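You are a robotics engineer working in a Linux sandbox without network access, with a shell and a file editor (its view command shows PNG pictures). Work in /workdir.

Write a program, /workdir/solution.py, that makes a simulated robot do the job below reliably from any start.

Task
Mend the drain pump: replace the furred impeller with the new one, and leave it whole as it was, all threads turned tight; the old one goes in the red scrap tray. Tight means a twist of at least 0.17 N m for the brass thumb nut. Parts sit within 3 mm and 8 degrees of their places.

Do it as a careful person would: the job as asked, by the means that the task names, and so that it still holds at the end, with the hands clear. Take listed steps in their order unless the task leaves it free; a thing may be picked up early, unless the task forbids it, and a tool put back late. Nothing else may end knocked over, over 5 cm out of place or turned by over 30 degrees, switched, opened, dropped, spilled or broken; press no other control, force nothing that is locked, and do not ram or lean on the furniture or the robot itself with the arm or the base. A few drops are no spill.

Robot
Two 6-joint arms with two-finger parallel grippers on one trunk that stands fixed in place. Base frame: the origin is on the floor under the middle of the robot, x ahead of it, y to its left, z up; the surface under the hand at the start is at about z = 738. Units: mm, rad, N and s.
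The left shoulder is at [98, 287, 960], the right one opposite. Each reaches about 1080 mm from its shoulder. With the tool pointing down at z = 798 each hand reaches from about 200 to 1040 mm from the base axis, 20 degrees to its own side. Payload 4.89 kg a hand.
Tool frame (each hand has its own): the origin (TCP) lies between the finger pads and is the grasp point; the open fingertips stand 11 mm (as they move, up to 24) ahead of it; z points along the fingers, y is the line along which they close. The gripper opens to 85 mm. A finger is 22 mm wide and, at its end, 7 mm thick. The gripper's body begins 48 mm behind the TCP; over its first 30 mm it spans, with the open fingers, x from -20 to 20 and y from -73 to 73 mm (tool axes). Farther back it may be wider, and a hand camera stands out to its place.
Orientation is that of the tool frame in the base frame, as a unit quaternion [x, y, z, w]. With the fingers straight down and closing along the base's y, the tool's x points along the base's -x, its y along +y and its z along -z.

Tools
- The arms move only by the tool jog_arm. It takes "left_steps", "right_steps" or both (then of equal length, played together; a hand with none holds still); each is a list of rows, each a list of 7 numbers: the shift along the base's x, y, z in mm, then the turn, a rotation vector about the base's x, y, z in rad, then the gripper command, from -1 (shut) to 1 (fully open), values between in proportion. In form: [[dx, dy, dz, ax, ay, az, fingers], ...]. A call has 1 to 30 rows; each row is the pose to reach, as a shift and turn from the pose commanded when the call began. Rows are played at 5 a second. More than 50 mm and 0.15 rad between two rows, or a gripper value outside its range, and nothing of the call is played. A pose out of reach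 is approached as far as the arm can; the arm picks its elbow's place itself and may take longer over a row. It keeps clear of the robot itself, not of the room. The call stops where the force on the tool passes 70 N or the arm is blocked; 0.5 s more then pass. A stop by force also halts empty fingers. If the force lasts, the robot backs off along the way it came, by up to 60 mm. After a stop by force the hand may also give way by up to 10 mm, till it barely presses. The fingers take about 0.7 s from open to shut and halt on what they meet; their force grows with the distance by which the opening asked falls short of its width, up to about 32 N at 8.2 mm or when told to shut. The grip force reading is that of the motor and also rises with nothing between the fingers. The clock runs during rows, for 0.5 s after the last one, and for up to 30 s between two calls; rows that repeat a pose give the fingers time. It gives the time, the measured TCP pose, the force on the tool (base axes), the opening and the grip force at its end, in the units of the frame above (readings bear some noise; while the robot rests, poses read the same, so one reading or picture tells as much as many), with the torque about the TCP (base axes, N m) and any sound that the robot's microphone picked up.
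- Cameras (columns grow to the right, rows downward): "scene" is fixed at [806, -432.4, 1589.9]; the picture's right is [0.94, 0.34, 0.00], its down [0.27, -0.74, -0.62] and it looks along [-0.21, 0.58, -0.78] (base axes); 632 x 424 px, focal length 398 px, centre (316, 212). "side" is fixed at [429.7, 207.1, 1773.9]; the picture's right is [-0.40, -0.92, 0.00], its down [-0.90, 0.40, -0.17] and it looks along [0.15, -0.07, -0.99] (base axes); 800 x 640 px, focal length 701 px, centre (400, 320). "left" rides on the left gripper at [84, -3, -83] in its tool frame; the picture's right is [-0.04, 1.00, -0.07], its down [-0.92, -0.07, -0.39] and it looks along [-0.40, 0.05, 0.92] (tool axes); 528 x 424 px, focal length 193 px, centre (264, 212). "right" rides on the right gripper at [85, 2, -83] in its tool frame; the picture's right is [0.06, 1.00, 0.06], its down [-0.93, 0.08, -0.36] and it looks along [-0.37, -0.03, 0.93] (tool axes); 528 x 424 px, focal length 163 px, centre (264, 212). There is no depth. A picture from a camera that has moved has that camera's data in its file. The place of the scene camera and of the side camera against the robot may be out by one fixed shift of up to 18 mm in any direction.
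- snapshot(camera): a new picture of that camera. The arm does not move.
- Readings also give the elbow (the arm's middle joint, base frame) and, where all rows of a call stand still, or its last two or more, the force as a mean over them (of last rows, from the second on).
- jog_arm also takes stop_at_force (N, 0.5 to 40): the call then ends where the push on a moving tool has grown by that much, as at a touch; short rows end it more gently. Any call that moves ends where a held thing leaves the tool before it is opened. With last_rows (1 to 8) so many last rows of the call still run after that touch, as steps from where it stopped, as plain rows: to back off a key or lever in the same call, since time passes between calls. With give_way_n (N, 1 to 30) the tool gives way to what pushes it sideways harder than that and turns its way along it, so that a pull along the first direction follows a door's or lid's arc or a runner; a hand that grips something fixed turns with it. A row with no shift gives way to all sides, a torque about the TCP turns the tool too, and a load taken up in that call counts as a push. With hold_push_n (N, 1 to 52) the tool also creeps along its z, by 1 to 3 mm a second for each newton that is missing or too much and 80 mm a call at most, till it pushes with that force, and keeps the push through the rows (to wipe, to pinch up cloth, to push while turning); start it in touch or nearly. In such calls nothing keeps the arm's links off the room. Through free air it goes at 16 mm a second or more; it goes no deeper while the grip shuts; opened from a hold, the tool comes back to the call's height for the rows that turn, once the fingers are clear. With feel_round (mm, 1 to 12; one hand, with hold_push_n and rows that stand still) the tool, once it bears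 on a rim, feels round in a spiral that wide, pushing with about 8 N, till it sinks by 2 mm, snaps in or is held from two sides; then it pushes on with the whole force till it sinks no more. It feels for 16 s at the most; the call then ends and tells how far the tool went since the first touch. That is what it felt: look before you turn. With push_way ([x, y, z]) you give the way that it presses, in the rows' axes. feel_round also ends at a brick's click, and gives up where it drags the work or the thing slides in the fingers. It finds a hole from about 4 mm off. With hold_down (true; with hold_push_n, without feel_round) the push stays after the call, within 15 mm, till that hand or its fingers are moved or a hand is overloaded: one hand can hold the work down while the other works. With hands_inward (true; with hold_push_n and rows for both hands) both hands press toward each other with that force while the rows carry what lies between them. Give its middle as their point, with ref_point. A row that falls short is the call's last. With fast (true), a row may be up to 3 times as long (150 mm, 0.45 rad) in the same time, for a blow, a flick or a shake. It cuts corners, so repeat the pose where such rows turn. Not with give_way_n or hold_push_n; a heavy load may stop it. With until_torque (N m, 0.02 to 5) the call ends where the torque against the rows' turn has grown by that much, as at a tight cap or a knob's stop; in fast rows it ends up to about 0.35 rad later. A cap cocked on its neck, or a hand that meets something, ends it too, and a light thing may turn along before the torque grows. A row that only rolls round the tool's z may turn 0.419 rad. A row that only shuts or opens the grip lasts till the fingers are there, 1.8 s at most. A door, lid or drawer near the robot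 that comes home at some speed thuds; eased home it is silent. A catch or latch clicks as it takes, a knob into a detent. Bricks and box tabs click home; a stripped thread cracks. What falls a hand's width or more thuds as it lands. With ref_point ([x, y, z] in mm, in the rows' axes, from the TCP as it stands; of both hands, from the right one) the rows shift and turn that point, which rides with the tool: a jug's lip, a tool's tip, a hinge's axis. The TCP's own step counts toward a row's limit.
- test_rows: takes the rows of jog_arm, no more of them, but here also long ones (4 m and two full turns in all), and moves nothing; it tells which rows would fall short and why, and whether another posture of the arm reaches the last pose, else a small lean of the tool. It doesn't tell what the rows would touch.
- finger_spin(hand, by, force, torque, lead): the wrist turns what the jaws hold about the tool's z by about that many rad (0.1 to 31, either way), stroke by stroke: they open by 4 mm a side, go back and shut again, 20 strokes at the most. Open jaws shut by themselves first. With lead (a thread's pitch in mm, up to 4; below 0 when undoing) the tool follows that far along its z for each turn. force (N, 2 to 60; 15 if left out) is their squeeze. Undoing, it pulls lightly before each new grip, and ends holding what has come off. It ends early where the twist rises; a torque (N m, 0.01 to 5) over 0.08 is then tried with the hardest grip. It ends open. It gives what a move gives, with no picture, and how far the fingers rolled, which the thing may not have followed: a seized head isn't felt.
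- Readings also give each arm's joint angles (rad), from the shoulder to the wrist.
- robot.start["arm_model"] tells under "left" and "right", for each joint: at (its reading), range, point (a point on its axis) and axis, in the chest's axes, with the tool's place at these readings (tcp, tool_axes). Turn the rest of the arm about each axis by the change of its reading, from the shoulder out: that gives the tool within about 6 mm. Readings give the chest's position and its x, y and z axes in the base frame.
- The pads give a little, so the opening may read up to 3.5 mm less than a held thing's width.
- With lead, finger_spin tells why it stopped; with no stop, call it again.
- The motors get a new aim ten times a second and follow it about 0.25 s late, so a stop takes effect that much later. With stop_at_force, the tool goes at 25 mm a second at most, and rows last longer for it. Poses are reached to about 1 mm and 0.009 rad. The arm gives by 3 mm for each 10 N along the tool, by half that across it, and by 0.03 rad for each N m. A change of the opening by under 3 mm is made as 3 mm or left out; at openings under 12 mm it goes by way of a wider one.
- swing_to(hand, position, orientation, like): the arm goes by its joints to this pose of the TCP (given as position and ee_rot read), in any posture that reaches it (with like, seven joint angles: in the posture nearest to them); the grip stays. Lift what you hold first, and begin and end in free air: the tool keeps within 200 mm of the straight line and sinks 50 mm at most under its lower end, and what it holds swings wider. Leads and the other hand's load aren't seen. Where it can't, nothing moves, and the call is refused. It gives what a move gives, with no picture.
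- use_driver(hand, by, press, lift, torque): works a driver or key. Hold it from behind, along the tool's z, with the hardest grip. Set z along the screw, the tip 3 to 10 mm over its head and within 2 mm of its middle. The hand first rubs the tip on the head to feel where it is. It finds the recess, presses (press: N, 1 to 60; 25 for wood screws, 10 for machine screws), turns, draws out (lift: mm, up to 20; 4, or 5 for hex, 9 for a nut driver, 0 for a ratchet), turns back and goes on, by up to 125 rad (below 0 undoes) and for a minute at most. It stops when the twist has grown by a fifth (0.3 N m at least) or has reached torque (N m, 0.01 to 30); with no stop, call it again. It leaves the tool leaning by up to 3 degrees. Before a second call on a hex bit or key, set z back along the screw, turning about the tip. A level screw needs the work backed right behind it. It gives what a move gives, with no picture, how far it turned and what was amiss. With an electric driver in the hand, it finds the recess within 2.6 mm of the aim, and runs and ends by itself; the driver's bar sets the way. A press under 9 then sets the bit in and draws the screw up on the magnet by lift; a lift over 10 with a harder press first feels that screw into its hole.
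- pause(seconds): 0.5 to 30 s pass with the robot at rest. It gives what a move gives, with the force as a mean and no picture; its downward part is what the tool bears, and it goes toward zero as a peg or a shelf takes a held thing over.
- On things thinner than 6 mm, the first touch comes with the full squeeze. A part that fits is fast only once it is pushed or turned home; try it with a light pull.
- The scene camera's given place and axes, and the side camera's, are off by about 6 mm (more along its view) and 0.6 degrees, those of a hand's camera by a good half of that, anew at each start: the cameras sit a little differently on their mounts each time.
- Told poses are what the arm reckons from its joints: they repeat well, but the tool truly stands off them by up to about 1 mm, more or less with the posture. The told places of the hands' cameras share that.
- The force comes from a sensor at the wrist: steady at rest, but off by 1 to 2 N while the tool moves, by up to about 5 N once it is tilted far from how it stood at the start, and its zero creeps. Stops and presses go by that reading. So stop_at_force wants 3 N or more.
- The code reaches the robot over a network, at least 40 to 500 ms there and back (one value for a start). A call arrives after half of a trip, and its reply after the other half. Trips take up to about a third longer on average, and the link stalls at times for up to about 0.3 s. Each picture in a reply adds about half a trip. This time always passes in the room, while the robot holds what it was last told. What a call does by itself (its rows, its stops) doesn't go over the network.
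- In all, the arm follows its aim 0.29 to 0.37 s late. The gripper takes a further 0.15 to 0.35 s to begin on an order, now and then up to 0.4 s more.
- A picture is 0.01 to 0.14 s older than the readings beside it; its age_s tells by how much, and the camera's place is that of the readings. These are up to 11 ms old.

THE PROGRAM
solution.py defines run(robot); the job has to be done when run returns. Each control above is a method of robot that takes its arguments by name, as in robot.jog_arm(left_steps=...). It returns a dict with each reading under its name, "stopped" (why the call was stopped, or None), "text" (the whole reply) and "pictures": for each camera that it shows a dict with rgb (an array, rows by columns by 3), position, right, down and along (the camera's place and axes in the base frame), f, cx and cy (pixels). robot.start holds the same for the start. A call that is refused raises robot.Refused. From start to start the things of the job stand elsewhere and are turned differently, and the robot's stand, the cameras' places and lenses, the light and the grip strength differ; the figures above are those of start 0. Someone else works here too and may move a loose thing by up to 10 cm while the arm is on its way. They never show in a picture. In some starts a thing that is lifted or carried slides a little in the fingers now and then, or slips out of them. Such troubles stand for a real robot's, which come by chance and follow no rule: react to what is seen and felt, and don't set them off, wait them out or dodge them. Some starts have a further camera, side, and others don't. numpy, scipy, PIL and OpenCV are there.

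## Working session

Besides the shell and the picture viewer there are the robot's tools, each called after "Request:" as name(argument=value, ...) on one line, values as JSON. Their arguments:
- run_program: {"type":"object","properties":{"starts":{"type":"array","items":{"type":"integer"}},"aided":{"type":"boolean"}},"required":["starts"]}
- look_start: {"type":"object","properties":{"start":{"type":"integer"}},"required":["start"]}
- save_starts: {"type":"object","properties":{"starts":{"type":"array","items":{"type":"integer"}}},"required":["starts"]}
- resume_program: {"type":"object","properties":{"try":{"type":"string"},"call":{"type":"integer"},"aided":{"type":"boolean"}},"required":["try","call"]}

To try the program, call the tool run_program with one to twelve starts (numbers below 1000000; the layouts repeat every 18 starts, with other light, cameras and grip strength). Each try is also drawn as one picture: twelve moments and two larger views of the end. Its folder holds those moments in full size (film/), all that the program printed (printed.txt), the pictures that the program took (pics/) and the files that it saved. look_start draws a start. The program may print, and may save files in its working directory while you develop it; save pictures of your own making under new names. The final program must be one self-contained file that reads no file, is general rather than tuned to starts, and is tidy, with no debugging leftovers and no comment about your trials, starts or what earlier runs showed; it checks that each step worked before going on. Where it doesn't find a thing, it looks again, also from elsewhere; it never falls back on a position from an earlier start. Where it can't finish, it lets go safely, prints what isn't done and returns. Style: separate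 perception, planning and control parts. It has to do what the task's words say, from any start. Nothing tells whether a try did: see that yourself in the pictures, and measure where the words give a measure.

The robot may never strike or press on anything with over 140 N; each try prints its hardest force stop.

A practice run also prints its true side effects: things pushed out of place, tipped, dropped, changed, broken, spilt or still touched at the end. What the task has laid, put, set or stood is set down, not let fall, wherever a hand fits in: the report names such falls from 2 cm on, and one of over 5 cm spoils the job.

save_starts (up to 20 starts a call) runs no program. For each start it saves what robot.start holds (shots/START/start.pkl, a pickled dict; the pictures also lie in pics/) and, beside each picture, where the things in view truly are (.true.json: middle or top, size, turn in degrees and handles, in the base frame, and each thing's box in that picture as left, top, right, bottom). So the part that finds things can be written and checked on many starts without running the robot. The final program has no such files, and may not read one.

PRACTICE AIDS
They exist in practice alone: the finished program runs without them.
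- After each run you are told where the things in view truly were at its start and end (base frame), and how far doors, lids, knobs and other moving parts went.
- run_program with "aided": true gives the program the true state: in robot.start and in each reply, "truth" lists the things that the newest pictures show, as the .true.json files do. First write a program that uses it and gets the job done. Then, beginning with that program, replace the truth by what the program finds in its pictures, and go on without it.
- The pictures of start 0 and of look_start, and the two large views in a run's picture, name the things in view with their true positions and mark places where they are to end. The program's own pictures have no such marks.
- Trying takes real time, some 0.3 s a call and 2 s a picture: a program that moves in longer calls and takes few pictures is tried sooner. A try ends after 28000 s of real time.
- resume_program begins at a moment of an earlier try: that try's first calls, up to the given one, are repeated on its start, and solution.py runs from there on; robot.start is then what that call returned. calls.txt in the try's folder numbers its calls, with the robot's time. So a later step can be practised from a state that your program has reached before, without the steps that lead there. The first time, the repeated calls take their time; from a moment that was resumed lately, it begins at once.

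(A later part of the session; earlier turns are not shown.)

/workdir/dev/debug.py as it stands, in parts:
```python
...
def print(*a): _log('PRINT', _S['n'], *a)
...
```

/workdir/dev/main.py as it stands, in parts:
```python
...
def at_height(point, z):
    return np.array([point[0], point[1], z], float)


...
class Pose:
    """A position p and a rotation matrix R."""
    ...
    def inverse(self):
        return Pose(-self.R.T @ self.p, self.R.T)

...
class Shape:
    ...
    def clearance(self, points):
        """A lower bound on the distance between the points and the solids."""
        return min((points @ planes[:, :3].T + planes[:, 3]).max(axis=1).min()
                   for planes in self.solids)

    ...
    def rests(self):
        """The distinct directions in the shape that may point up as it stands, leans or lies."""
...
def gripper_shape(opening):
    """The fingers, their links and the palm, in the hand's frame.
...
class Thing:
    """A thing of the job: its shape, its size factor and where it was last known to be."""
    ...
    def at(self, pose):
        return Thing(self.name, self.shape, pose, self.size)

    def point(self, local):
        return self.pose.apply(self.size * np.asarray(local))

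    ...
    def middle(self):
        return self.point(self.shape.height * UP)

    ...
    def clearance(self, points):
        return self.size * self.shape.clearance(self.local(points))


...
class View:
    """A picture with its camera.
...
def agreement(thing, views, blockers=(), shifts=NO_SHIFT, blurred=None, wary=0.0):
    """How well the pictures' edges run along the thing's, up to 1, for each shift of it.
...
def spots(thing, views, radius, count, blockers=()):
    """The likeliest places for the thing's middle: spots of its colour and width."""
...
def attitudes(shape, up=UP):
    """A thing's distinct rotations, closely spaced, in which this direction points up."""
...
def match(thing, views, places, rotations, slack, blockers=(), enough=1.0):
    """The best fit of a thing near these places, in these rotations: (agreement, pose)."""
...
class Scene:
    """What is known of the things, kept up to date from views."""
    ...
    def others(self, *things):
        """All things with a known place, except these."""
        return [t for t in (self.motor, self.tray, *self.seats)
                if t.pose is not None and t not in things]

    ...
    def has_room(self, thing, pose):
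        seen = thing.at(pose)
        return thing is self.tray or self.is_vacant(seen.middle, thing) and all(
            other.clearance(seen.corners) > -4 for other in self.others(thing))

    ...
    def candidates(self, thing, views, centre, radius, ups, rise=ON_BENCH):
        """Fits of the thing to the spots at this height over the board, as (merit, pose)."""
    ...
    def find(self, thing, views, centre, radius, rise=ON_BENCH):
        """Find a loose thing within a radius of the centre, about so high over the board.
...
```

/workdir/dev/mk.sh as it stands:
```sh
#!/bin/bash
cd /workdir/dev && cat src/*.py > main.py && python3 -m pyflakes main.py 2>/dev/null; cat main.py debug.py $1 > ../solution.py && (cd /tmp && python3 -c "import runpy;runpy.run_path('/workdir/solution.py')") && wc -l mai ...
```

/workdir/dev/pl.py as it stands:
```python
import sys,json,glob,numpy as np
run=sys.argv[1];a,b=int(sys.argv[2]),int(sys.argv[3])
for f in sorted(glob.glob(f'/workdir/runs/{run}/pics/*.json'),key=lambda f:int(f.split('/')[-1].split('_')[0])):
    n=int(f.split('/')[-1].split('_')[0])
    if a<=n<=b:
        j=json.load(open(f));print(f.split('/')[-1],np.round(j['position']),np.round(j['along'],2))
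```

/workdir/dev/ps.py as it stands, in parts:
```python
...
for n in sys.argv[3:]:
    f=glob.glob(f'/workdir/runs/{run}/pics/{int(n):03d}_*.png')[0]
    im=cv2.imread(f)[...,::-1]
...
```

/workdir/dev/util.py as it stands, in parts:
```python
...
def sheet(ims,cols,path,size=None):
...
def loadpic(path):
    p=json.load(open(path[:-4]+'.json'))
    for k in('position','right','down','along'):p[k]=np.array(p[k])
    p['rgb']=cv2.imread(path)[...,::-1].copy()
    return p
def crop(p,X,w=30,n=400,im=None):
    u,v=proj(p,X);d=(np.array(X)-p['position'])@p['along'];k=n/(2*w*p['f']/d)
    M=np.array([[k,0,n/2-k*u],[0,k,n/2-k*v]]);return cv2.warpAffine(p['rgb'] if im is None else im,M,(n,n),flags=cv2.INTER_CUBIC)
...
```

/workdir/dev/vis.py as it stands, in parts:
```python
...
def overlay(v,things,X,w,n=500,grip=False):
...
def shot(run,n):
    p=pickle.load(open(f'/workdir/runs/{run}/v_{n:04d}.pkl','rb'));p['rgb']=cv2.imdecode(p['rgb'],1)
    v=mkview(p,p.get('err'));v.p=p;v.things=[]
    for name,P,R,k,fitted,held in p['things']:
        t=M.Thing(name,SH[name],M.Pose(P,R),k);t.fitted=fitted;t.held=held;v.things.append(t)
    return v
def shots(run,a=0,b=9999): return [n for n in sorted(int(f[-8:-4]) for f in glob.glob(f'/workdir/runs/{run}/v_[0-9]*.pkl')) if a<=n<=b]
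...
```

View /workdir/dev/a.png

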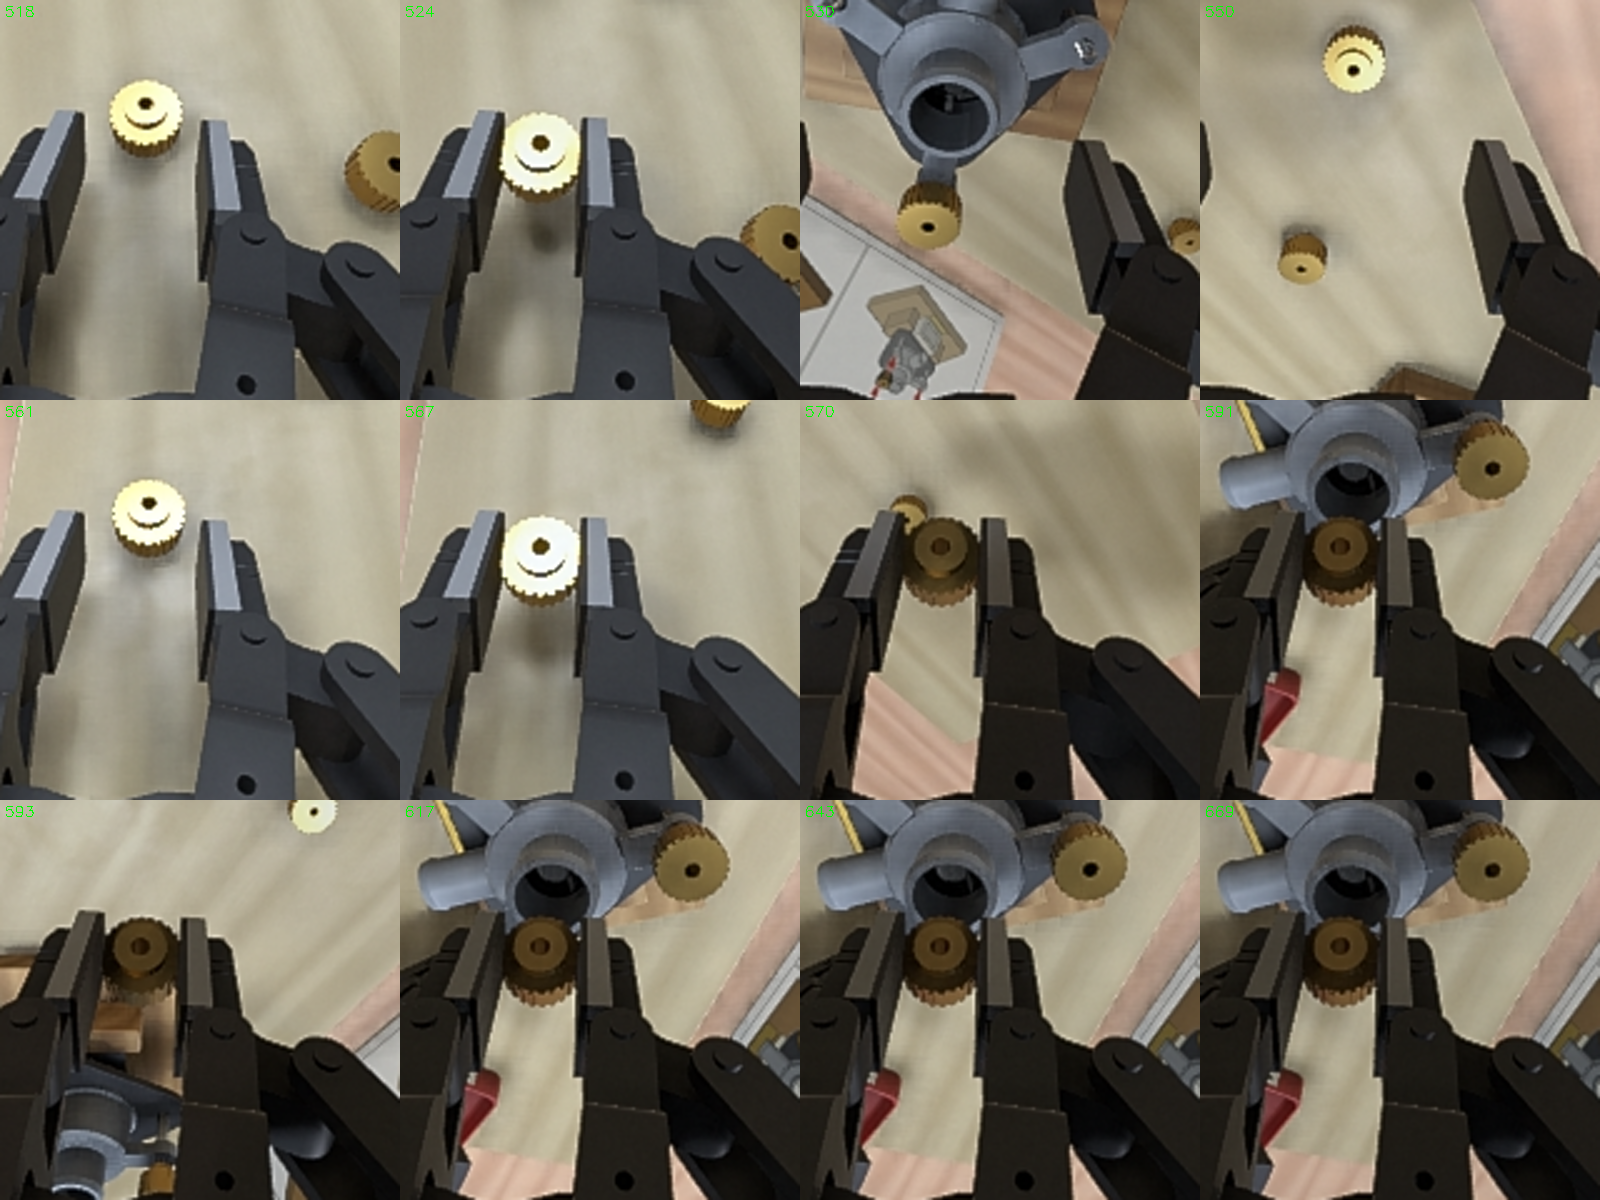

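```bash
cd /workdir/dev && python3 pl.py 024_start162224 400 620 | awk '{print $1,$2,$3,$4,$5}' | tr '\n' ';'; echo; python3 pl.py 024_start19998 200 620 | awk '{print $1,$2,$3,$4,$5}' | sed 's/_left.json//' | tr '\n' ';'
```

```text
400_left.json [690. 59. 991.] [;406_left.json [690. 59. 992.] [;408_left.json [725. 194. 991.] [;410_left.json [672. 364. 992.] [;412_left.json [672. 225. 991.] [;415_left.json [660. 354. 889.] [;421_left.json [659. 354. 890.] [;424_left.json [ 866. 56. 1002.];440_left.json [725. 194. 992.] [;442_left.json [690. 59. 992.] [;444_left.json [735. 270. 993.] [;446_left.json [727. 408. 992.] [;448_left.json [694. 343. 890.] [;454_left.json [694. 344. 891.] [;464_left.json [692. 59. 991.] [;466_left.json [725. 193. 991.] [;472_left.json [724. 193. 992.] [;474_left.json [691. 59. 991.] [;476_left.json [690. 129. 991.] [;478_left.json [711. 266. 992.] [;484_left.json [731. 373. 921.] [-0.29;486_left.json [624. 361. 921.] [;488_left.json [625. 250. 921.] [;490_left.json [734. 241. 921.] [-0.24;494_left.json [693. 352. 906.] [-0.02;501_left.json [690. 334. 914.] [-0.03;504_left.json [ 678. 235. 1004.];506_left.json [ 676. 373. 1004.];515_left.json [732. 411. 991.] [;517_left.json [742. 272. 991.] [;519_left.json [834. 282. 921.] [-0.26;521_left.json [725. 285. 921.] [;523_left.json [717. 397. 921.] [;525_left.json [824. 415. 921.] [-0.28;530_left.json [698. 347. 890.] [;536_left.json [698. 346. 890.] [;539_left.json [ 725. 193. 1000.];541_left.json [ 692. 59. 1000.];547_left.json [ 691. 59. 1000.];549_left.json [ 725. 194. 1000.];558_left.json [693. 58. 992.] [;560_left.json [726. 192. 991.] [;566_left.json [725. 192. 992.] [;568_left.json [692. 58. 992.] [;570_left.json [692. 60. 992.] [;572_left.json [726. 194. 992.] [;579_left.json [ 644. 293. 1131.];581_left.json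 [ 628. 157. 1131.];583_left.json [ 608. -100. 1131.];585_left.json [ 674. 22. 1131.];587_left.json [ 445. 200. 1131.];589_left.json [ 393. 73. 1131.];591_left.json [ 544. 399. 1131.];593_left.json [ 493. 527. 1131.];595_left.json [656. 411. 992.] [;597_left.json [668. 274. 992.] [;600_left.json [692. 58. 992.] [;602_left.json [726. 192. 992.] [;606_left.json [726. 192. 991.] [;608_left.json [692. 58. 991.] [;614_left.json [691. 58. 992.] [;616_left.json [726. 193. 992.] [;618_left.json [725. 194. 992.] [;620_left.json [691. 59. 991.] [;
230 [578. 372. 987.] [;232 [527. 500. 987.] [;234 [550. 544. 987.] [;236 [609. 420. 988.] [;238 [611. 238. 987.] [;240 [597. 375. 987.] [;243 [710. 297. 988.] [-0.34;288 [641. 383. 988.] [;290 [592. 511. 987.] [;292 [549. 544. 987.] [;295 [609. 420. 987.] [;297 [612. 238. 987.] [;299 [597. 374. 988.] [;301 [568. 304. 983.] [;317 [740. 421. 987.] [;319 [691. 549. 987.] [;325 [598. 375. 986.] [;327 [612. 238. 988.] [;329 [662. 392. 964.] [-0.1;343 [662. 393. 968.] [-0.1;349 [ 667. -65. 1001.];351 [ 598. -185. 1001.];360 [ 598. -185. 987.];362 [667. -65. 987.] [-0.02;366 [668. -66. 987.] [-0.03;368 [ 599. -186. 987.];370 [ 593. -180. 986.];372 [662. -60. 987.] [-0.03;376 [ 668. 22. 1126.];378 [ 611. -104. 1127.];380 [ 396. 68. 1126.];382 [ 438. 200. 1127.];384 [ 639. 291. 1127.];386 [ 633. 153. 1127.];388 [ 550. 399. 1127.];390 [ 490. 524. 1127.];392 [597. 376. 986.] [;394 [612. 238. 986.] [;398 [ 598. -186. 986.];401 [668. -65. 987.] [-0.03;403 [663. -60. 986.] [-0.03;405 [ 593. -180. 987.];408 [ 611. -104. 1127.];410 [ 668. 22. 1127.];413 [ 439. 200. 1127.];415 [ 397. 68. 1127.];417 [ 633. 153. 1127.];419 [ 638. 292. 1127.];421 [ 490. 524. 1126.];424 [ 550. 398. 1127.];426 [612. 238. 987.] [;428 [597. 376. 987.] [;431 [742. 388. 987.] [-0.22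;433 [635. 366. 987.] [;435 [648. 255. 987.] [;437 [756. 256. 987.] [-0.21;441 [ 598. -186. 986.];444 [668. -65. 987.] [-0.03;446 [638. 384. 986.] [;448 [654. 247. 986.] [;451 [751. 264. 987.] [-0.21;453 [642. 261. 987.] [;455 [628. 372. 987.] [;457 [735. 396. 986.] [-0.22;461 [666. -65. 986.] [-0.02;463 [ 599. -186. 986.];466 [654. 246. 987.] [;468 [638. 384. 986.] [;470 [736. 394. 987.] [-0.21;472 [629. 370. 987.] [;474 [643. 259. 987.] [;476 [752. 261. 987.] [-0.21;481 [ 598. -185. 986.];483 [668. -65. 987.] [-0.03;485 [638. 384. 986.] [;487 [654. 246. 987.] [;490 [752. 261. 987.] [-0.21;492 [642. 259. 987.] [;494 [629. 370. 987.] [;496 [736. 394. 986.] [-0.22;500 [668. -66. 987.] [-0.03;502 [ 598. -185. 986.];505 [654. 246. 987.] [;507 [637. 384. 986.] [;509 [736. 393. 986.] [-0.21;511 [629. 370. 987.] [;513 [643. 258. 987.] [;515 [752. 261. 986.] [-0.21;520 [ 599. -185. 986.];522 [668. -66. 987.] [-0.03;524 [597. 376. 987.] [;526 [612. 238. 986.] [;528 [524. 122. 987.] [;530 [542. 260. 987.] [;532 [538. 114. 895.] [;537 [612. 239. 987.] [;539 [597. 376. 986.] [;541 [542. 260. 987.] [;543 [525. 122. 987.] [;546 [612. 23. 917.] [-0.08;548 [510. 62. 917.] [;550 [540. 170. 917.] [;552 [648. 152. 917.] [-0.31;556 [504. 125. 895.] [;562 [504. 125. 895.] [;565 [ 590. 254. 1001.];588 [612. 239. 988.] [;590 [597. 376. 987.] [;592 [597. 375. 987.] [;594 [613. 238. 988.] [;596 [741. 421. 987.] [;598 [691. 549. 987.] [;600 [680. 474. 915.] [;606 [680. 475. 915.] [;609 [ 568. 311. 1024.];619 [598. 375. 986.] [;
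```

```bash
cd /workdir/dev && cat > pc.py <<'EOF'
import sys,cv2,numpy as np,glob
from util import *
ims=[]
for spec in sys.argv[1:]:
    run,X,w,ns=spec.split(':')
    for n in ns.split(','):
        p=loadpic(glob.glob(f'/workdir/runs/{run}/pics/{int(n):03d}_*.png')[0])
        im=crop(p,eval(X),float(w),320);cv2.putText(im,n,(4,16),0,.5,(0,255,0),1);ims.append(im)
sheet(ims,4,'a.png')
EOF
python3 pc.py '024_start162224:753,116,865:60:558,560,570,583' '024_start19998:668,-140,765:60:360,362,366,370' '024_start19998:654,312,825:70:392,394,431,433'; ./mk.sh
```

```text
1995 main.py
```

View /workdir/dev/a.png

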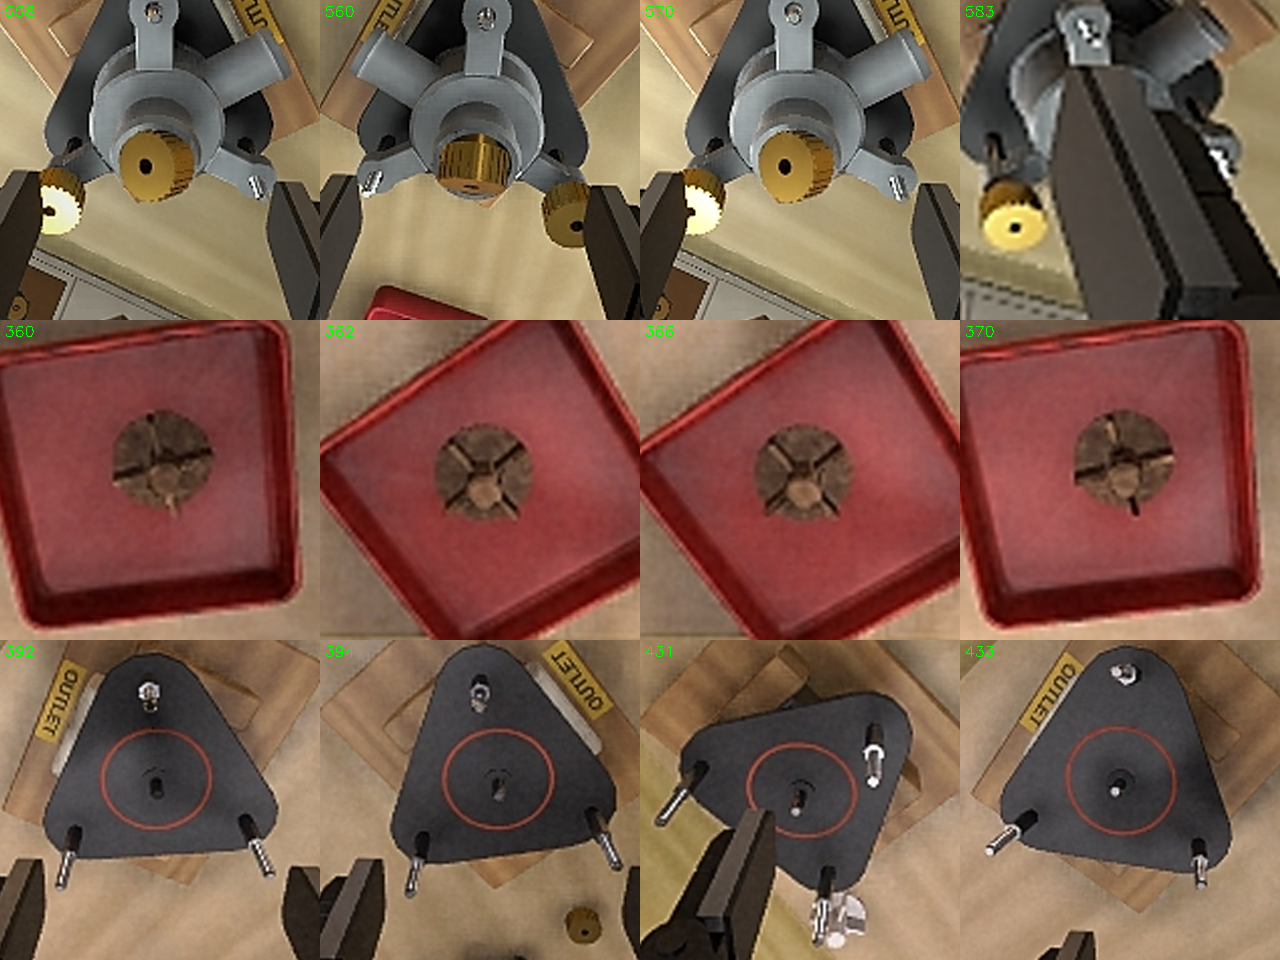

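Request:
run_program(starts=[62210,162224,19998], aided=true)

```text
start 62210: the program ran to its end; ended at 2142 s after 1107 calls; force stops 0; side effects: none; picture: runs/025_start62210/film.png
truly, at the start (base frame, mm): pump motor middle [702.0, -46.0, 815.0], turned -67.0 degrees; pump housing middle [702.0, -46.0, 853.0], turned -67.0 degrees; new impeller middle [598.0, -69.0, 772.0], turned -26.0 degrees; brass thumb nut middle [746.0, -28.0, 867.0], turned -131.0 degrees; brass thumb nut middle [664.0, -18.0, 867.0], turned -37.0 degrees; brass thumb nut middle [697.0, -93.0, 868.0], turned -31.0 degrees; furred impeller middle [702.0, -46.0, 842.0], turned -67.0 degrees; drain scrap top [618.0, -312.0, 764.0], turned 158.0 degrees; red scrap tray middle [618.0, -312.0, 773.0], turned 158.0 degrees; drain pump work board middle [702.0, 7.0, 754.0], turned -97.0 degrees; yellow t-shirt middle [480.0, -652.0, 780.0], its own corners (two of the hem, then the upper outer ends) [[401.0, -644.0, 750.0], [474.0, -647.0, 750.0], [514.0, -756.0, 749.0], [437.0, -567.0, 749.0]], the middle of its top edge [559.0, -686.0, 753.0], 21% lying open
truly, at the end (base frame, mm): pump motor middle [703.0, -46.0, 815.0], turned -66.0 degrees; pump housing middle [704.0, -46.0, 853.0], turned -66.0 degrees; new impeller middle [703.0, -46.0, 842.0], turned -65.0 degrees; brass thumb nut middle [746.0, -26.0, 866.0], turned -155.0 degrees; brass thumb nut middle [664.0, -18.0, 866.0], turned 30.0 degrees; brass thumb nut middle [698.0, -92.0, 866.0], turned 56.0 degrees; furred impeller middle [614.0, -303.0, 776.0], turned 46.0 degrees; drain scrap top [620.0, -313.0, 764.0], turned 158.0 degrees; yellow t-shirt middle [480.0, -652.0, 780.0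], its own corners (two of the hem, then the upper outer ends) [[401.0, -644.0, 750.0], [474.0, -647.0, 750.0], [514.0, -756.0, 749.0], [437.0, -567.0, 749.0]], the middle of its top edge [559.0, -686.0, 753.0], 21% lying open; red scrap tray middle [620.0, -313.0, 773.0], turned 158.0 degrees
400 setback: the thumb nut slipped out of the fingers
522 setback: the thumb nut has slid in the fingers
1107 done: new impeller fitted, pump closed and tight, old impeller in the tray

start 162224: the program ran to its end; ended at 1595 s after 813 calls; force stops 0; side effects: none; picture: runs/025_start162224/film.png
truly, at the start (base frame, mm): pump motor middle [751.0, 113.0, 803.0], turned -104.0 degrees; pump housing middle [751.0, 113.0, 842.0], turned -104.0 degrees; new impeller middle [751.0, -26.0, 759.0], turned -17.0 degrees; brass thumb nut middle [798.0, 101.0, 857.0], turned -111.0 degrees; brass thumb nut middle [738.0, 159.0, 857.0], turned -65.0 degrees; brass thumb nut middle [717.0, 78.0, 856.0], turned 180.0 degrees; furred impeller middle [751.0, 113.0, 831.0], turned -104.0 degrees; drain scrap top [795.0, -160.0, 751.0], turned -3.0 degrees; red scrap tray middle [795.0, -160.0, 760.0], turned -3.0 degrees; yellow t-shirt middle [768.0, -438.0, 767.0], its own corners (two of the hem, then the upper outer ends) [[691.0, -459.0, 737.0], [760.0, -436.0, 737.0], [836.0, -524.0, 736.0], [698.0, -375.0, 736.0]], the middle of its top edge [854.0, -442.0, 740.0], 21% lying open; drain pump work board middle [760.0, 159.0, 741.0], turned -76.0 degrees
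truly, at the end (base frame, mm): pump motor middle [753.0, 115.0, 803.0], turned -104.0 degrees; pump housing middle [753.0, 115.0, 842.0], turned -104.0 degrees; new impeller middle [753.0, 115.0, 831.0], turned -14.0 degrees; brass thumb nut middle [800.0, 103.0, 856.0], turned 32.0 degrees; brass thumb nut middle [740.0, 161.0, 856.0], turned 54.0 degrees; brass thumb nut middle [719.0, 80.0, 856.0], turned 24.0 degrees; furred impeller middle [791.0, -153.0, 763.0], turned 39.0 degrees; drain scrap top [796.0, -159.0, 751.0], turned -3.0 degrees
276 setback: the new impeller is no longer where it was seen
813 done: new impeller fitted, pump closed and tight, old impeller in the tray

start 19998: the program ran to its end; ended at 1748 s after 1002 calls; force stops 0; side effects: none; picture: runs/025_start19998/film.png
truly, at the start (base frame, mm): pump motor middle [647.0, 312.0, 803.0], turned -79.0 degrees; pump housing middle [647.0, 313.0, 841.0], turned -79.0 degrees; new impeller middle [577.0, 187.0, 761.0], turned -138.0 degrees; brass thumb nut middle [692.0, 321.0, 854.0], turned -141.0 degrees; brass thumb nut middle [616.0, 347.0, 854.0], turned -78.0 degrees; brass thumb nut middle [632.0, 268.0, 855.0], turned -176.0 degrees; furred impeller middle [647.0, 312.0, 830.0], turned -79.0 degrees; drain scrap top [674.0, -147.0, 753.0], turned -146.0 degrees; red scrap tray middle [674.0, -147.0, 762.0], turned -146.0 degrees
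truly, at the end (base frame, mm): pump motor middle [656.0, 311.0, 803.0], turned -84.0 degrees; pump housing middle [657.0, 311.0, 841.0], turned -83.0 degrees; new impeller middle [656.0, 311.0, 830.0], turned -174.0 degrees; brass thumb nut middle [702.0, 316.0, 854.0], turned -122.0 degrees; brass thumb nut middle [629.0, 348.0, 854.0], turned 80.0 degrees; brass thumb nut middle [638.0, 268.0, 854.0], turned 87.0 degrees; furred impeller middle [668.0, -139.0, 765.0], turned 40.0 degrees; drain scrap top [676.0, -145.0, 753.0], turned -146.0 degrees; yellow t-shirt middle [573.0, -445.0, 769.0], its own corners (two of the hem, then the upper outer ends) [[494.0, -448.0, 739.0], [566.0, -441.0, 739.0], [621.0, -544.0, 739.0], [519.0, -367.0, 739.0]], the middle of its top edge [656.0, -468.0, 742.0], 21% lying open; folded blue t-shirt middle [511.0, -730.0, 769.0], turned -89.0 degrees; folded white t-shirt middle [521.0, -726.0, 747.0], turned -92.0 degrees
416 setback: the thumb nut slipped out of the fingers
1002 done: new impeller fitted, pump closed and tight, old impeller in the tray
```

```bash
cd /workdir/dev && cat > un.py <<'EOF'
from vis import *
def mount(ref):
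    n=shots(ref)[-1];v=shot(ref,n);return v.told.inverse()@v.gripper.pose,v.p['err']
def uview(run,n,ref,opening=70):
    m,err=mount(ref);p=loadpic(glob.glob(f'/workdir/runs/{run}/pics/{n:03d}_*.png')[0])
    v=M.View(p);v=M.View(p,M.Thing('g',M.gripper_shape(opening),v.told@m),err);v.rgb=p['rgb'];return v
def scene_of(ref,n):
    v=shot(ref,n);s=M.Scene();s.fitted=[];nuts=list(s.nuts)
    for t in v.things:
        o={'pump':s.motor,'housing':s.housing,'furred impeller':s.old,'new impeller':s.new,'scrap tray':s.tray}.get(t.name) or nuts.pop(0)
        o.pose,o.size=t.pose,t.size
        if t.fitted: s.fitted.append(o)
    return s
EOF
grep STEP ../runs/025_start19998/log.txt | tr '\n' ';'; echo; grep STEP ../runs/025_start62210/log.txt | tr '\n' ';'; echo; grep STEP ../runs/025_start162224/log.txt | tr '\n' ';'; echo; grep -h 'find.*furred' ../runs/02[235]_*/log.txt | cut -c1-130 | awk '{print $5,$6}' | tr '\n' ';'; grep 'find.*\(furred\|tray\)' ../runs/025_start19998/log.txt; grep 'find.*nut' ../runs/025_start62210/log.txt | cut -c1-140
```

```text
STEP 0 t0 survey;STEP 13 t32 touch_pump;STEP 25 t50 locate;STEP 34 t64 locate;STEP 43 t76 draw_pump_in;STEP 43 t76 take_off;STEP 112 t220 take_off;STEP 176 t355 take_off;STEP 230 t465 take_off;STEP 257 t507 remove_old;STEP 282 t571 scrap_old;STEP 297 t596 fit_new;STEP 354 t691 fit_housing;STEP 388 t748 start_nut;STEP 490 t938 start_nut;STEP 520 t985 start_nut;STEP 549 t1031 run_down;STEP 603 t1139 run_down;STEP 658 t1249 run_down;STEP 718 t1369 tighten;STEP 990 t1716 return_pump;STEP 993 t1726 inspect;STEP 997 t1732 scrap_old;STEP 1001 t1738 withdraw;
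STEP 0 t0 survey;STEP 13 t32 touch_pump;STEP 25 t53 locate;STEP 34 t66 locate;STEP 43 t80 draw_pump_in;STEP 43 t80 take_off;STEP 111 t230 take_off;STEP 170 t359 take_off;STEP 224 t475 take_off;STEP 251 t523 remove_old;STEP 276 t588 scrap_old;STEP 292 t614 fit_new;STEP 338 t694 fit_housing;STEP 373 t758 start_nut;STEP 501 t1038 start_nut;STEP 633 t1315 start_nut;STEP 677 t1390 run_down;STEP 731 t1512 run_down;STEP 786 t1635 run_down;STEP 846 t1767 tighten;STEP 1094 t2113 return_pump;STEP 1097 t2123 inspect;STEP 1102 t2128 scrap_old;STEP 1106 t2134 withdraw;
STEP 0 t0 survey;STEP 13 t35 touch_pump;STEP 25 t56 locate;STEP 34 t71 locate;STEP 43 t84 draw_pump_in;STEP 43 t84 take_off;STEP 100 t210 take_off;STEP 149 t316 take_off;STEP 198 t421 take_off;STEP 225 t468 remove_old;STEP 250 t536 scrap_old;STEP 266 t563 fit_new;STEP 333 t719 fit_housing;STEP 368 t786 start_nut;STEP 406 t855 start_nut;STEP 447 t927 start_nut;STEP 509 t1038 run_down;STEP 556 t1140 run_down;STEP 608 t1251 run_down;STEP 660 t1362 tighten;STEP 800 t1565 return_pump;STEP 803 t1576 inspect;STEP 808 t1581 scrap_old;STEP 812 t1587 withdraw;
True 0.72;False 0.69;False 0.69;False 0.00;True 0.71;False 0.65;False 0.65;False 0.63;False 0.00;False 0.64;False 0.65;True 0.58;True 0.50;False 0.06;True 0.60;True 0.51;False 0.13;True 0.62;True 0.49;False 0.12;True 0.61;True 0.50;False 0.11;True 0.60;True 0.49;False 0.14;True 0.59;True 0.50;True 0.65;True 0.72;False 0.69;False 0.71;False 0.70;False 0.64;False 0.72;True 0.54;True 0.49;False 0.57;True 0.62;False 0.23;False -0.01;True 0.60;True 0.50;False -0.02;True 0.45;True 0.49;False -0.10;True 0.60;True 0.47;False -0.07;True 0.42;True 0.43;False 0.09;True 0.56;True 0.50;False 0.05;True 0.70;True 0.69;True 0.72;True 0.65;True 0.70;False 0.66;False 0.70;True 0.43;False 0.28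;False 0.44;False 0.39;True 0.73;True 0.47;False 0.45;True 0.63;True 0.45;False 0.00;True 0.42;True 0.49;False 0.00;True 0.69;True 0.48;False 0.26;True 0.43;True 0.49;False 0.21;True 0.43;True 0.48;False 0.61;False 0.61;False 0.60;False 0.54;False 0.62;True 0.52;True 0.50;False -0.06;True 0.48;True 0.48;True 0.71;True 0.70;False 0.20;False 0.20;True 0.40;True 0.47;False 0.48;True 0.42;False 0.52;False 0.37;False 0.00;False 0.39;False 0.54;False 0.34;False 0.32;False 0.00;True 0.43;True 0.45;False 0.00;True 0.45;True 0.46;False 0.00;True 0.46;True 0.46;False 0.33;True 0.44;True 0.46;True 0.70;True 0.73;False 0.01;True 0.72;True 0.71;True 0.64;True 0.64;True 0.59;True 0.69;True 0.69;True 0.72;True 0.73;True 0.73;True 0.66;True 0.63;True 0.66;True 0.68;True 0.65;True 0.66;True 0.68;True 0.68;True 0.76;True 0.76;True 0.66;True 0.65;True 0.69;True 0.70;True 0.68;True 0.68;True 0.70;True 0.72;True 0.70;True 0.74;True 0.61;True 0.57;True 0.71;True 0.72;SEE 34 find 0.3s True 0.90 scrap tray [ 670.9 -148.5  749.1] err [ -3.1  -1.5 -10.9] yaw -0.3 tilt 0/0
SEE 287 find 0.8s True 0.90 scrap tray [ 671.  -148.3  748. ] err [ -3.   -2.3 -12. ] yaw -0.4 tilt 0/0
SEE 297 find 0.7s True 0.90 scrap tray [ 670.8 -148.1  749.1] err [ -3.2  -2.1 -10.9] yaw -0.2 tilt 0/0
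SEE 297 find 0.3s True 0.61 furred impeller [ 666.1 -142.2  751.3] err [-0.9 -2.2 -1.7] yaw -1.0 tilt 0/0
SEE 1001 find 0.6s True 0.89 scrap tray [ 672.4 -147.5  749. ] err [ -3.6  -2.5 -11. ] yaw -0.4 tilt 0/0
SEE 1001 find 2.7s True 0.57 furred impeller [ 667.6 -141.5  750.9] err [-0.4 -2.5 -2.1] yaw 0.3 tilt 0/0
SEE 111 find 0.4s True 0.85 thumb nut [619.9 113.9 759.4] err [-0.1 -0.1 -0.6] yaw -0.0 tilt 0/0
SEE 170 find 0.3s True 0.87 thumb nut [704.5 108.6 759. ] err [-0.5  0.6 -1. ] yaw 0.0 tilt 0/0
SEE 224 find 0.3s True 0.87 thumb nut [743.5 168.7 760.1] err [-0.5 -0.3  0.1] yaw -0.0 tilt 0/0
SEE 390 find 0.3s True 0.85 thumb nut [620.2 113.7 759.9] err [-0.8 -0.3 -0.1] yaw 0.0 tilt 0/0
SEE 421 find 9.1s True 0.53 thumb nut [722.4  54.9 771.3] err [-1.4 -0.5  5.3] yaw -0.0 tilt 89/90
SEE 432 find 14.5s True 0.57 thumb nut [723.4  55.1 769.4] err [ 0.1 -0.3  3.2] yaw 0.0 tilt 91/90
SEE 458 find 8.7s True 0.86 thumb nut [619.3 113.4 760.4] err [-0.7  0.4  0.4] yaw 0.0 tilt 0/0
SEE 466 find 4.8s True 0.85 thumb nut [619.6 113.5 759.3] err [-0.4  0.5 -0.7] yaw 0.0 tilt 0/0
SEE 509 find 1.1s True 0.52 thumb nut [724.  125.1 759.8] err [1.1 1.2 1.2] yaw 0.0 tilt 29/90
SEE 553 find 9.9s True 0.54 thumb nut [621.3 105.7 756.5] err [0.3 1.7 1.5] yaw 0.0 tilt 0/90
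SEE 564 find 5.2s True 0.58 thumb nut [618.2  96.4 770.1] err [0.9 1.  3.9] yaw -0.0 tilt 90/90
SEE 590 find 9.7s True 0.85 thumb nut [620.8 114.8 760.4] err [-0.2 -0.2  0.4] yaw 0.0 tilt 0/0
SEE 598 find 5.1s True 0.85 thumb nut [621.2 115.1 759.3] err [ 0.2  0.1 -0.7] yaw -0.0 tilt 0/0
SEE 641 find 0.4s True 0.84 thumb nut [744.3 168.5 760.5] err [-0.7 -0.5  0.5] yaw -0.0 tilt 0/0
```

```bash
cd /workdir/dev && cat > t1.py <<'EOF'
from un import *
ref='025_start19998';run='024_start19998'
for ns in [(360,362),(366,368),(398,401),(441,444),(520,522)]:
    s=scene_of(ref,shots(ref,298)[0]);vs=[uview(run,n,ref) for n in ns]
    print(ns,s.find(s.tray,vs,s.tray.pose.p,160),s.tray.pose.p,s.floor)
    bottom=s.tray.point(M.TRAY_FLOOR*M.UP);rise=bottom[2]-s.floor
    g=s.old.at(M.Pose(bottom));bl=s.others(s.old)
    pl=M.spots(g,vs,M.TRAY_HALF,8,bl);print(pl)
    m,pose=M.match(g,vs,[np.array([668,-140,g.middle[2]])],M.attitudes(g.shape),(4.9,4.9,5,0,0,.15),bl)
    print(m,pose.p,s.has_room(s.old,pose),s.tray.clearance(s.old.at(pose).corners),[(round(a,2),b.p) for a,b in s.candidates(s.old,vs,bottom,M.TRAY_HALF,[M.UP],rise)])
EOF
python3 t1.py
```

```text
(360, 362) True [ 671.46 -148.01  749.25] 747.1893418986014
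[array([ 664.92, -141.47,  759.55]), array([ 723.72, -138.21,  759.55]), array([ 700.86, -102.27,  759.55]), array([ 677.99, -200.27,  759.55]), array([ 717.19, -177.41,  759.55]), array([ 619.19, -161.07,  759.55]), array([ 635.52, -187.21,  759.55]), array([ 625.72, -121.87,  759.55])]
0.4351934595171735 [ 666.65 -142.54  748.46] False -4.787337876351785 [(np.float64(0.13), array([ 724.08, -148.65,  759.84]))]
(366, 368) True [ 673.49 -146.8   747.53] 747.1893418986014
[array([ 663.69, -140.27,  757.83]), array([ 725.76, -140.27,  757.83]), array([696.36, -97.8 , 757.83]), array([ 624.49, -163.13,  757.83]), array([ 719.23, -176.2 ,  757.83]), array([ 689.83, -195.8 ,  757.83]), array([ 627.76, -117.4 ,  757.83]), array([666.96, -94.53, 757.83])]
0.57838353702806 [ 666.46 -142.7   750.15] True -1.3828632444609639 [(np.float64(0.58), array([ 666.45, -142.71,  750.15]))]
(398, 401) True [ 671.36 -148.1   748.91] 747.1893418986014
[array([ 664.82, -141.57,  759.22]), array([ 700.76, -102.37,  759.22]), array([ 723.62, -135.04,  759.22]), array([ 677.89, -200.37,  759.22]), array([ 635.42, -187.3 ,  759.22]), array([ 717.09, -177.5 ,  759.22]), array([ 619.09, -161.17,  759.22]), array([ 628.89, -115.44,  759.22])]
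0.4705984837913078 [ 666.55 -142.73  747.8 ] False -5.113040016624723 [(np.float64(0.1), array([688.65, -99.74, 760.97]))]
(441, 444) True [ 671.25 -148.04  748.81] 747.1893418986014
[array([ 661.45, -141.51,  759.12]), array([ 700.65, -102.31,  759.12]), array([ 723.52, -138.24,  759.12]), array([ 677.79, -200.31,  759.12]), array([ 716.99, -177.44,  759.12]), array([ 635.32, -187.24,  759.12]), array([ 618.99, -161.11,  759.12]), array([ 625.52, -121.91,  759.12])]
0.4743344118099666 [ 666.37 -142.73  748.16] False -4.656740270264663 []
(520, 522) True [ 673.6  -147.    747.28] 747.1893418986014
[array([ 663.8 , -140.46,  757.58]), array([ 725.86, -140.46,  757.58]), array([696.46, -98.  , 757.58]), array([ 624.6 , -163.33,  757.58]), array([ 716.06, -179.66,  757.58]), array([ 689.93, -196.  ,  757.58]), array([667.06, -94.73, 757.58]), array([ 631.13, -114.33,  757.58])]
0.5963092421827221 [ 666.55 -142.82  751.52] True 0.2461054395400879 [(np.float64(0.6), array([ 666.56, -142.83,  751.47])), (np.float64(0.16), array([ 683.45, -107.68,  752.12]))]
```

```bash
cd /workdir/dev && cat tn.py both.sh; cat > t2.py <<'EOF'
from un import *
ref='025_start62210';run='024_start62210';ims=[]
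for ns in [(507,509,511,513),(550,552,554,556)]:
    s=scene_of(ref,shots(ref,502)[0]);vs=[uview(run,n,ref) for n in ns]
    nut=s.nuts[1];s.fallen.add(nut);c=M.at_height(vs[0].gripper.pose.p,s.floor)
    f=sorted(s.candidates(nut,vs,c,30,nut.shape.rests()),key=M.first)[::-1]
    for m,p in f: print(round(m,3),round(M.agreement(nut.at(p),vs,s.others(nut))[0],3),p.p,round(np.degrees(p.tilt)),round(nut.at(p).lowest-s.floor,1))
    print()
    ims+=[overlay(v,[nut.at(f[0][1])],nut.at(f[0][1]).middle,22,300) for v in vs]
sheet(ims,4,'a.png')
EOF
python3 t2.py
```

```text
from tf import *
import os
def cases():
  for run in ['019_start5','020_start9','021_start9','022_start6','022_start9','022_start13','023_start190','023_start204']+sys.argv[2:]:
    log=open(f'../runs/{run}/log.txt').read();S=shots(run)
    for n,pos in re.findall(r'SEE (\d+) find \S+ \w+ \S+ thumb nut (?:\(array\()?\[([^]]*)\]',log):
        n=int(n);v=shot(run,n)
        if not v.gripper: continue
        c=v.gripper.pose.p
        g=[x for x in v.p['truth'] if 'nut' in x['name']]
        pos=np.array(pos.replace(',',' ').split(),float)
        if not g: continue
        g=min(g,key=lambda x:M.apart(x['centre'],pos))
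        if g['tilt']==134 and n>420 or g['tilt']<5 and n%4 or M.apart(g['centre'],pos)>20: continue
        ns=[k for k in (n-6,n-4,n-2,n) if k in S];vs=[shot(run,k) for k in ns];vs=[x for x in vs if x.gripper and M.length(x.gripper.pose.p-c)<3]
        if len(vs)<4 and g['tilt']>5: continue
        sc=scene_of(v);t=min([x for x in sc.nuts if x not in sc.fitted],key=lambda x:0 if x.pose is None else M.apart(x.pose.p,pos))
        yield run,n,sc,t,vs,g
if os.environ.get('OLD'):
  s=M.NUT;k=s.placed;s.points,s.tangents,s.girths,s.placed=s.points[k],s.tangents[k],s.girths[k],k[k]
if __name__=='__main__':
  for i,(run,n,sc,t,vs,g) in enumerate(cases()):
    if i%2!=int(sys.argv[1]): continue
    sc.fallen.add(t);rise=g['centre'][2]-11-sc.floor
    F=sc.candidates(t,vs,np.array(g['centre']),8,t.shape.rests(),M.ON_BENCH if rise<8 else rise)
    good=[m for m,p in F if abs(np.degrees(p.tilt)-g['tilt'])<15];bad=[(m,np.degrees(p.tilt)) for m,p in F if abs(np.degrees(p.tilt)-g['tilt'])>=15]
    a,b=max(good+[0]),max(bad+[(0,0)])
    print(f"{g['tilt']:3d} v{len(vs)} {run[2]}:{n} {a:.2f} {b[0]:.2f}@{b[1]:.0f} {'BAD' if a<b[0] else ''}",flush=True)
(python3 tn.py 0 > o1.txt 2>&1 & sleep 2; python3 tn.py 1 > o2.txt 2>&1; wait); cat o1.txt o2.txt | sort -n
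0.711 0.762 [813.88 130.88 776.63] 180 0.6
0.549 0.75 [813.85 130.97 754.84] 0 -4.1
0.458 0.718 [809.82 132.62 757.32] 20 -4.0
0.424 0.56 [815.19 128.47 750.57] 0 -8.3
0.406 0.434 [812.19 138.24 766.77] 61 0.5
0.389 0.519 [811.06 134.17 777.14] 151 -2.0
0.346 0.496 [817.95 125.07 752.52] 21 -8.9
0.333 0.503 [810.29 134.46 776.47] 149 -2.7
0.299 0.413 [817.65 137.87 762.65] 55 -2.6
0.236 0.384 [813.73 120.55 766.84] 90 -3.3
0.224 0.433 [815.76 127.59 769.74] 179 -6.4
0.141 0.315 [804.69 127.25 766.14] 89 -3.8
0.068 0.098 [808.68 157.35 757.71] 0 -1.2
0.049 0.107 [810.56 163.41 756.28] 56 -9.1
0.037 0.097 [798.64 149.36 768.32] 90 -1.7
0.028 0.066 [823.54 106.93 769.63] 87 -0.1
0.017 0.102 [808.12 155.73 751.39] 24 -10.5
-0.001 0.089 [807.06 160.45 773.49] 180 -2.4
-0.025 0.059 [797.86 109.52 768.49] 134 -10.1
-0.028 0.053 [815.64 100.73 752.11] 26 -10.0
-0.051 0.051 [821.64 101.87 750.43] 0 -8.5
-0.065 0.051 [835.75 115.21 772.62] 92 2.1
-0.069 0.052 [833.87 133.67 762.35] 26 0.3
-0.082 0.075 [842.04 125.84 767.1 ] 49 2.7
-0.096 0.041 [837.54 126.58 761.46] 0 2.6
-0.098 0.056 [799.05 109.69 758.2 ] 56 -7.3
-0.141 0.036 [820.51 102.47 772.48] 176 -4.1
-0.177 0.051 [844.45 125.7  775.81] 142 -3.3
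-0.191 0.095 [806.4  162.03 773.79] 137 -5.1
-0.219 0.039 [837.77 127.02 783.44] 177 7.0

0.719 0.765 [833.92 247.19 776.35] 179 0.3
0.541 0.756 [833.86 247.36 754.53] 0 -4.4
0.452 0.711 [838.36 247.55 757.12] 20 -4.2
0.401 0.436 [829.5 245.3 776.4] 169 -1.3
0.398 0.489 [835.44 248.4  768.98] 152 -10.1
0.396 0.488 [826.81 243.36 751.67] 23 -10.1
0.394 0.475 [840.77 241.75 751.76] 26 -10.3
0.378 0.561 [829.51 245.91 776.03] 152 -3.1
0.365 0.387 [827.04 249.95 766.08] 62 -0.3
0.345 0.373 [830.37 250.68 775.15] 179 -0.9
0.34 0.433 [833.36 252.53 778.49] 147 -0.6
0.329 0.506 [830.39 251.   776.43] 147 -2.8
0.328 0.486 [835.86 244.51 751.13] 0 -7.8
0.312 0.378 [839.16 251.36 767.98] 60 1.8
0.283 0.554 [837.26 240.93 759.1 ] 41 -4.6
0.248 0.449 [830.97 245.28 751.88] 0 -7.0
0.242 0.397 [825.48 254.76 749.83] 32 -12.9
0.232 0.27 [837.55 245.88 755.7 ] 59 -10.3
0.228 0.455 [835.91 244.63 771.34] 174 -5.6
0.208 0.314 [830.31 251.32 756.72] 0 -2.2
0.177 0.382 [842.26 252.41 765.93] 82 -3.3
0.175 0.216 [821.97 243.55 759.31] 90 -10.7
0.162 0.362 [825.38 243.25 767.18] 95 -4.4
0.052 0.245 [835.7  254.78 764.65] 95 -6.8
0.04 0.076 [818.52 226.62 764.17] 57 -1.4
-0.009 0.069 [830.92 222.27 771.78] 91 1.6
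-0.048 0.053 [843.85 220.16 761.33] 0 2.4
-0.052 0.057 [845.11 217.28 768.23] 177 -8.3
-0.072 0.059 [838.74 218.35 777.21] 139 -1.8
-0.144 0.049 [848.55 225.64 759.35] 29 -3.0
```

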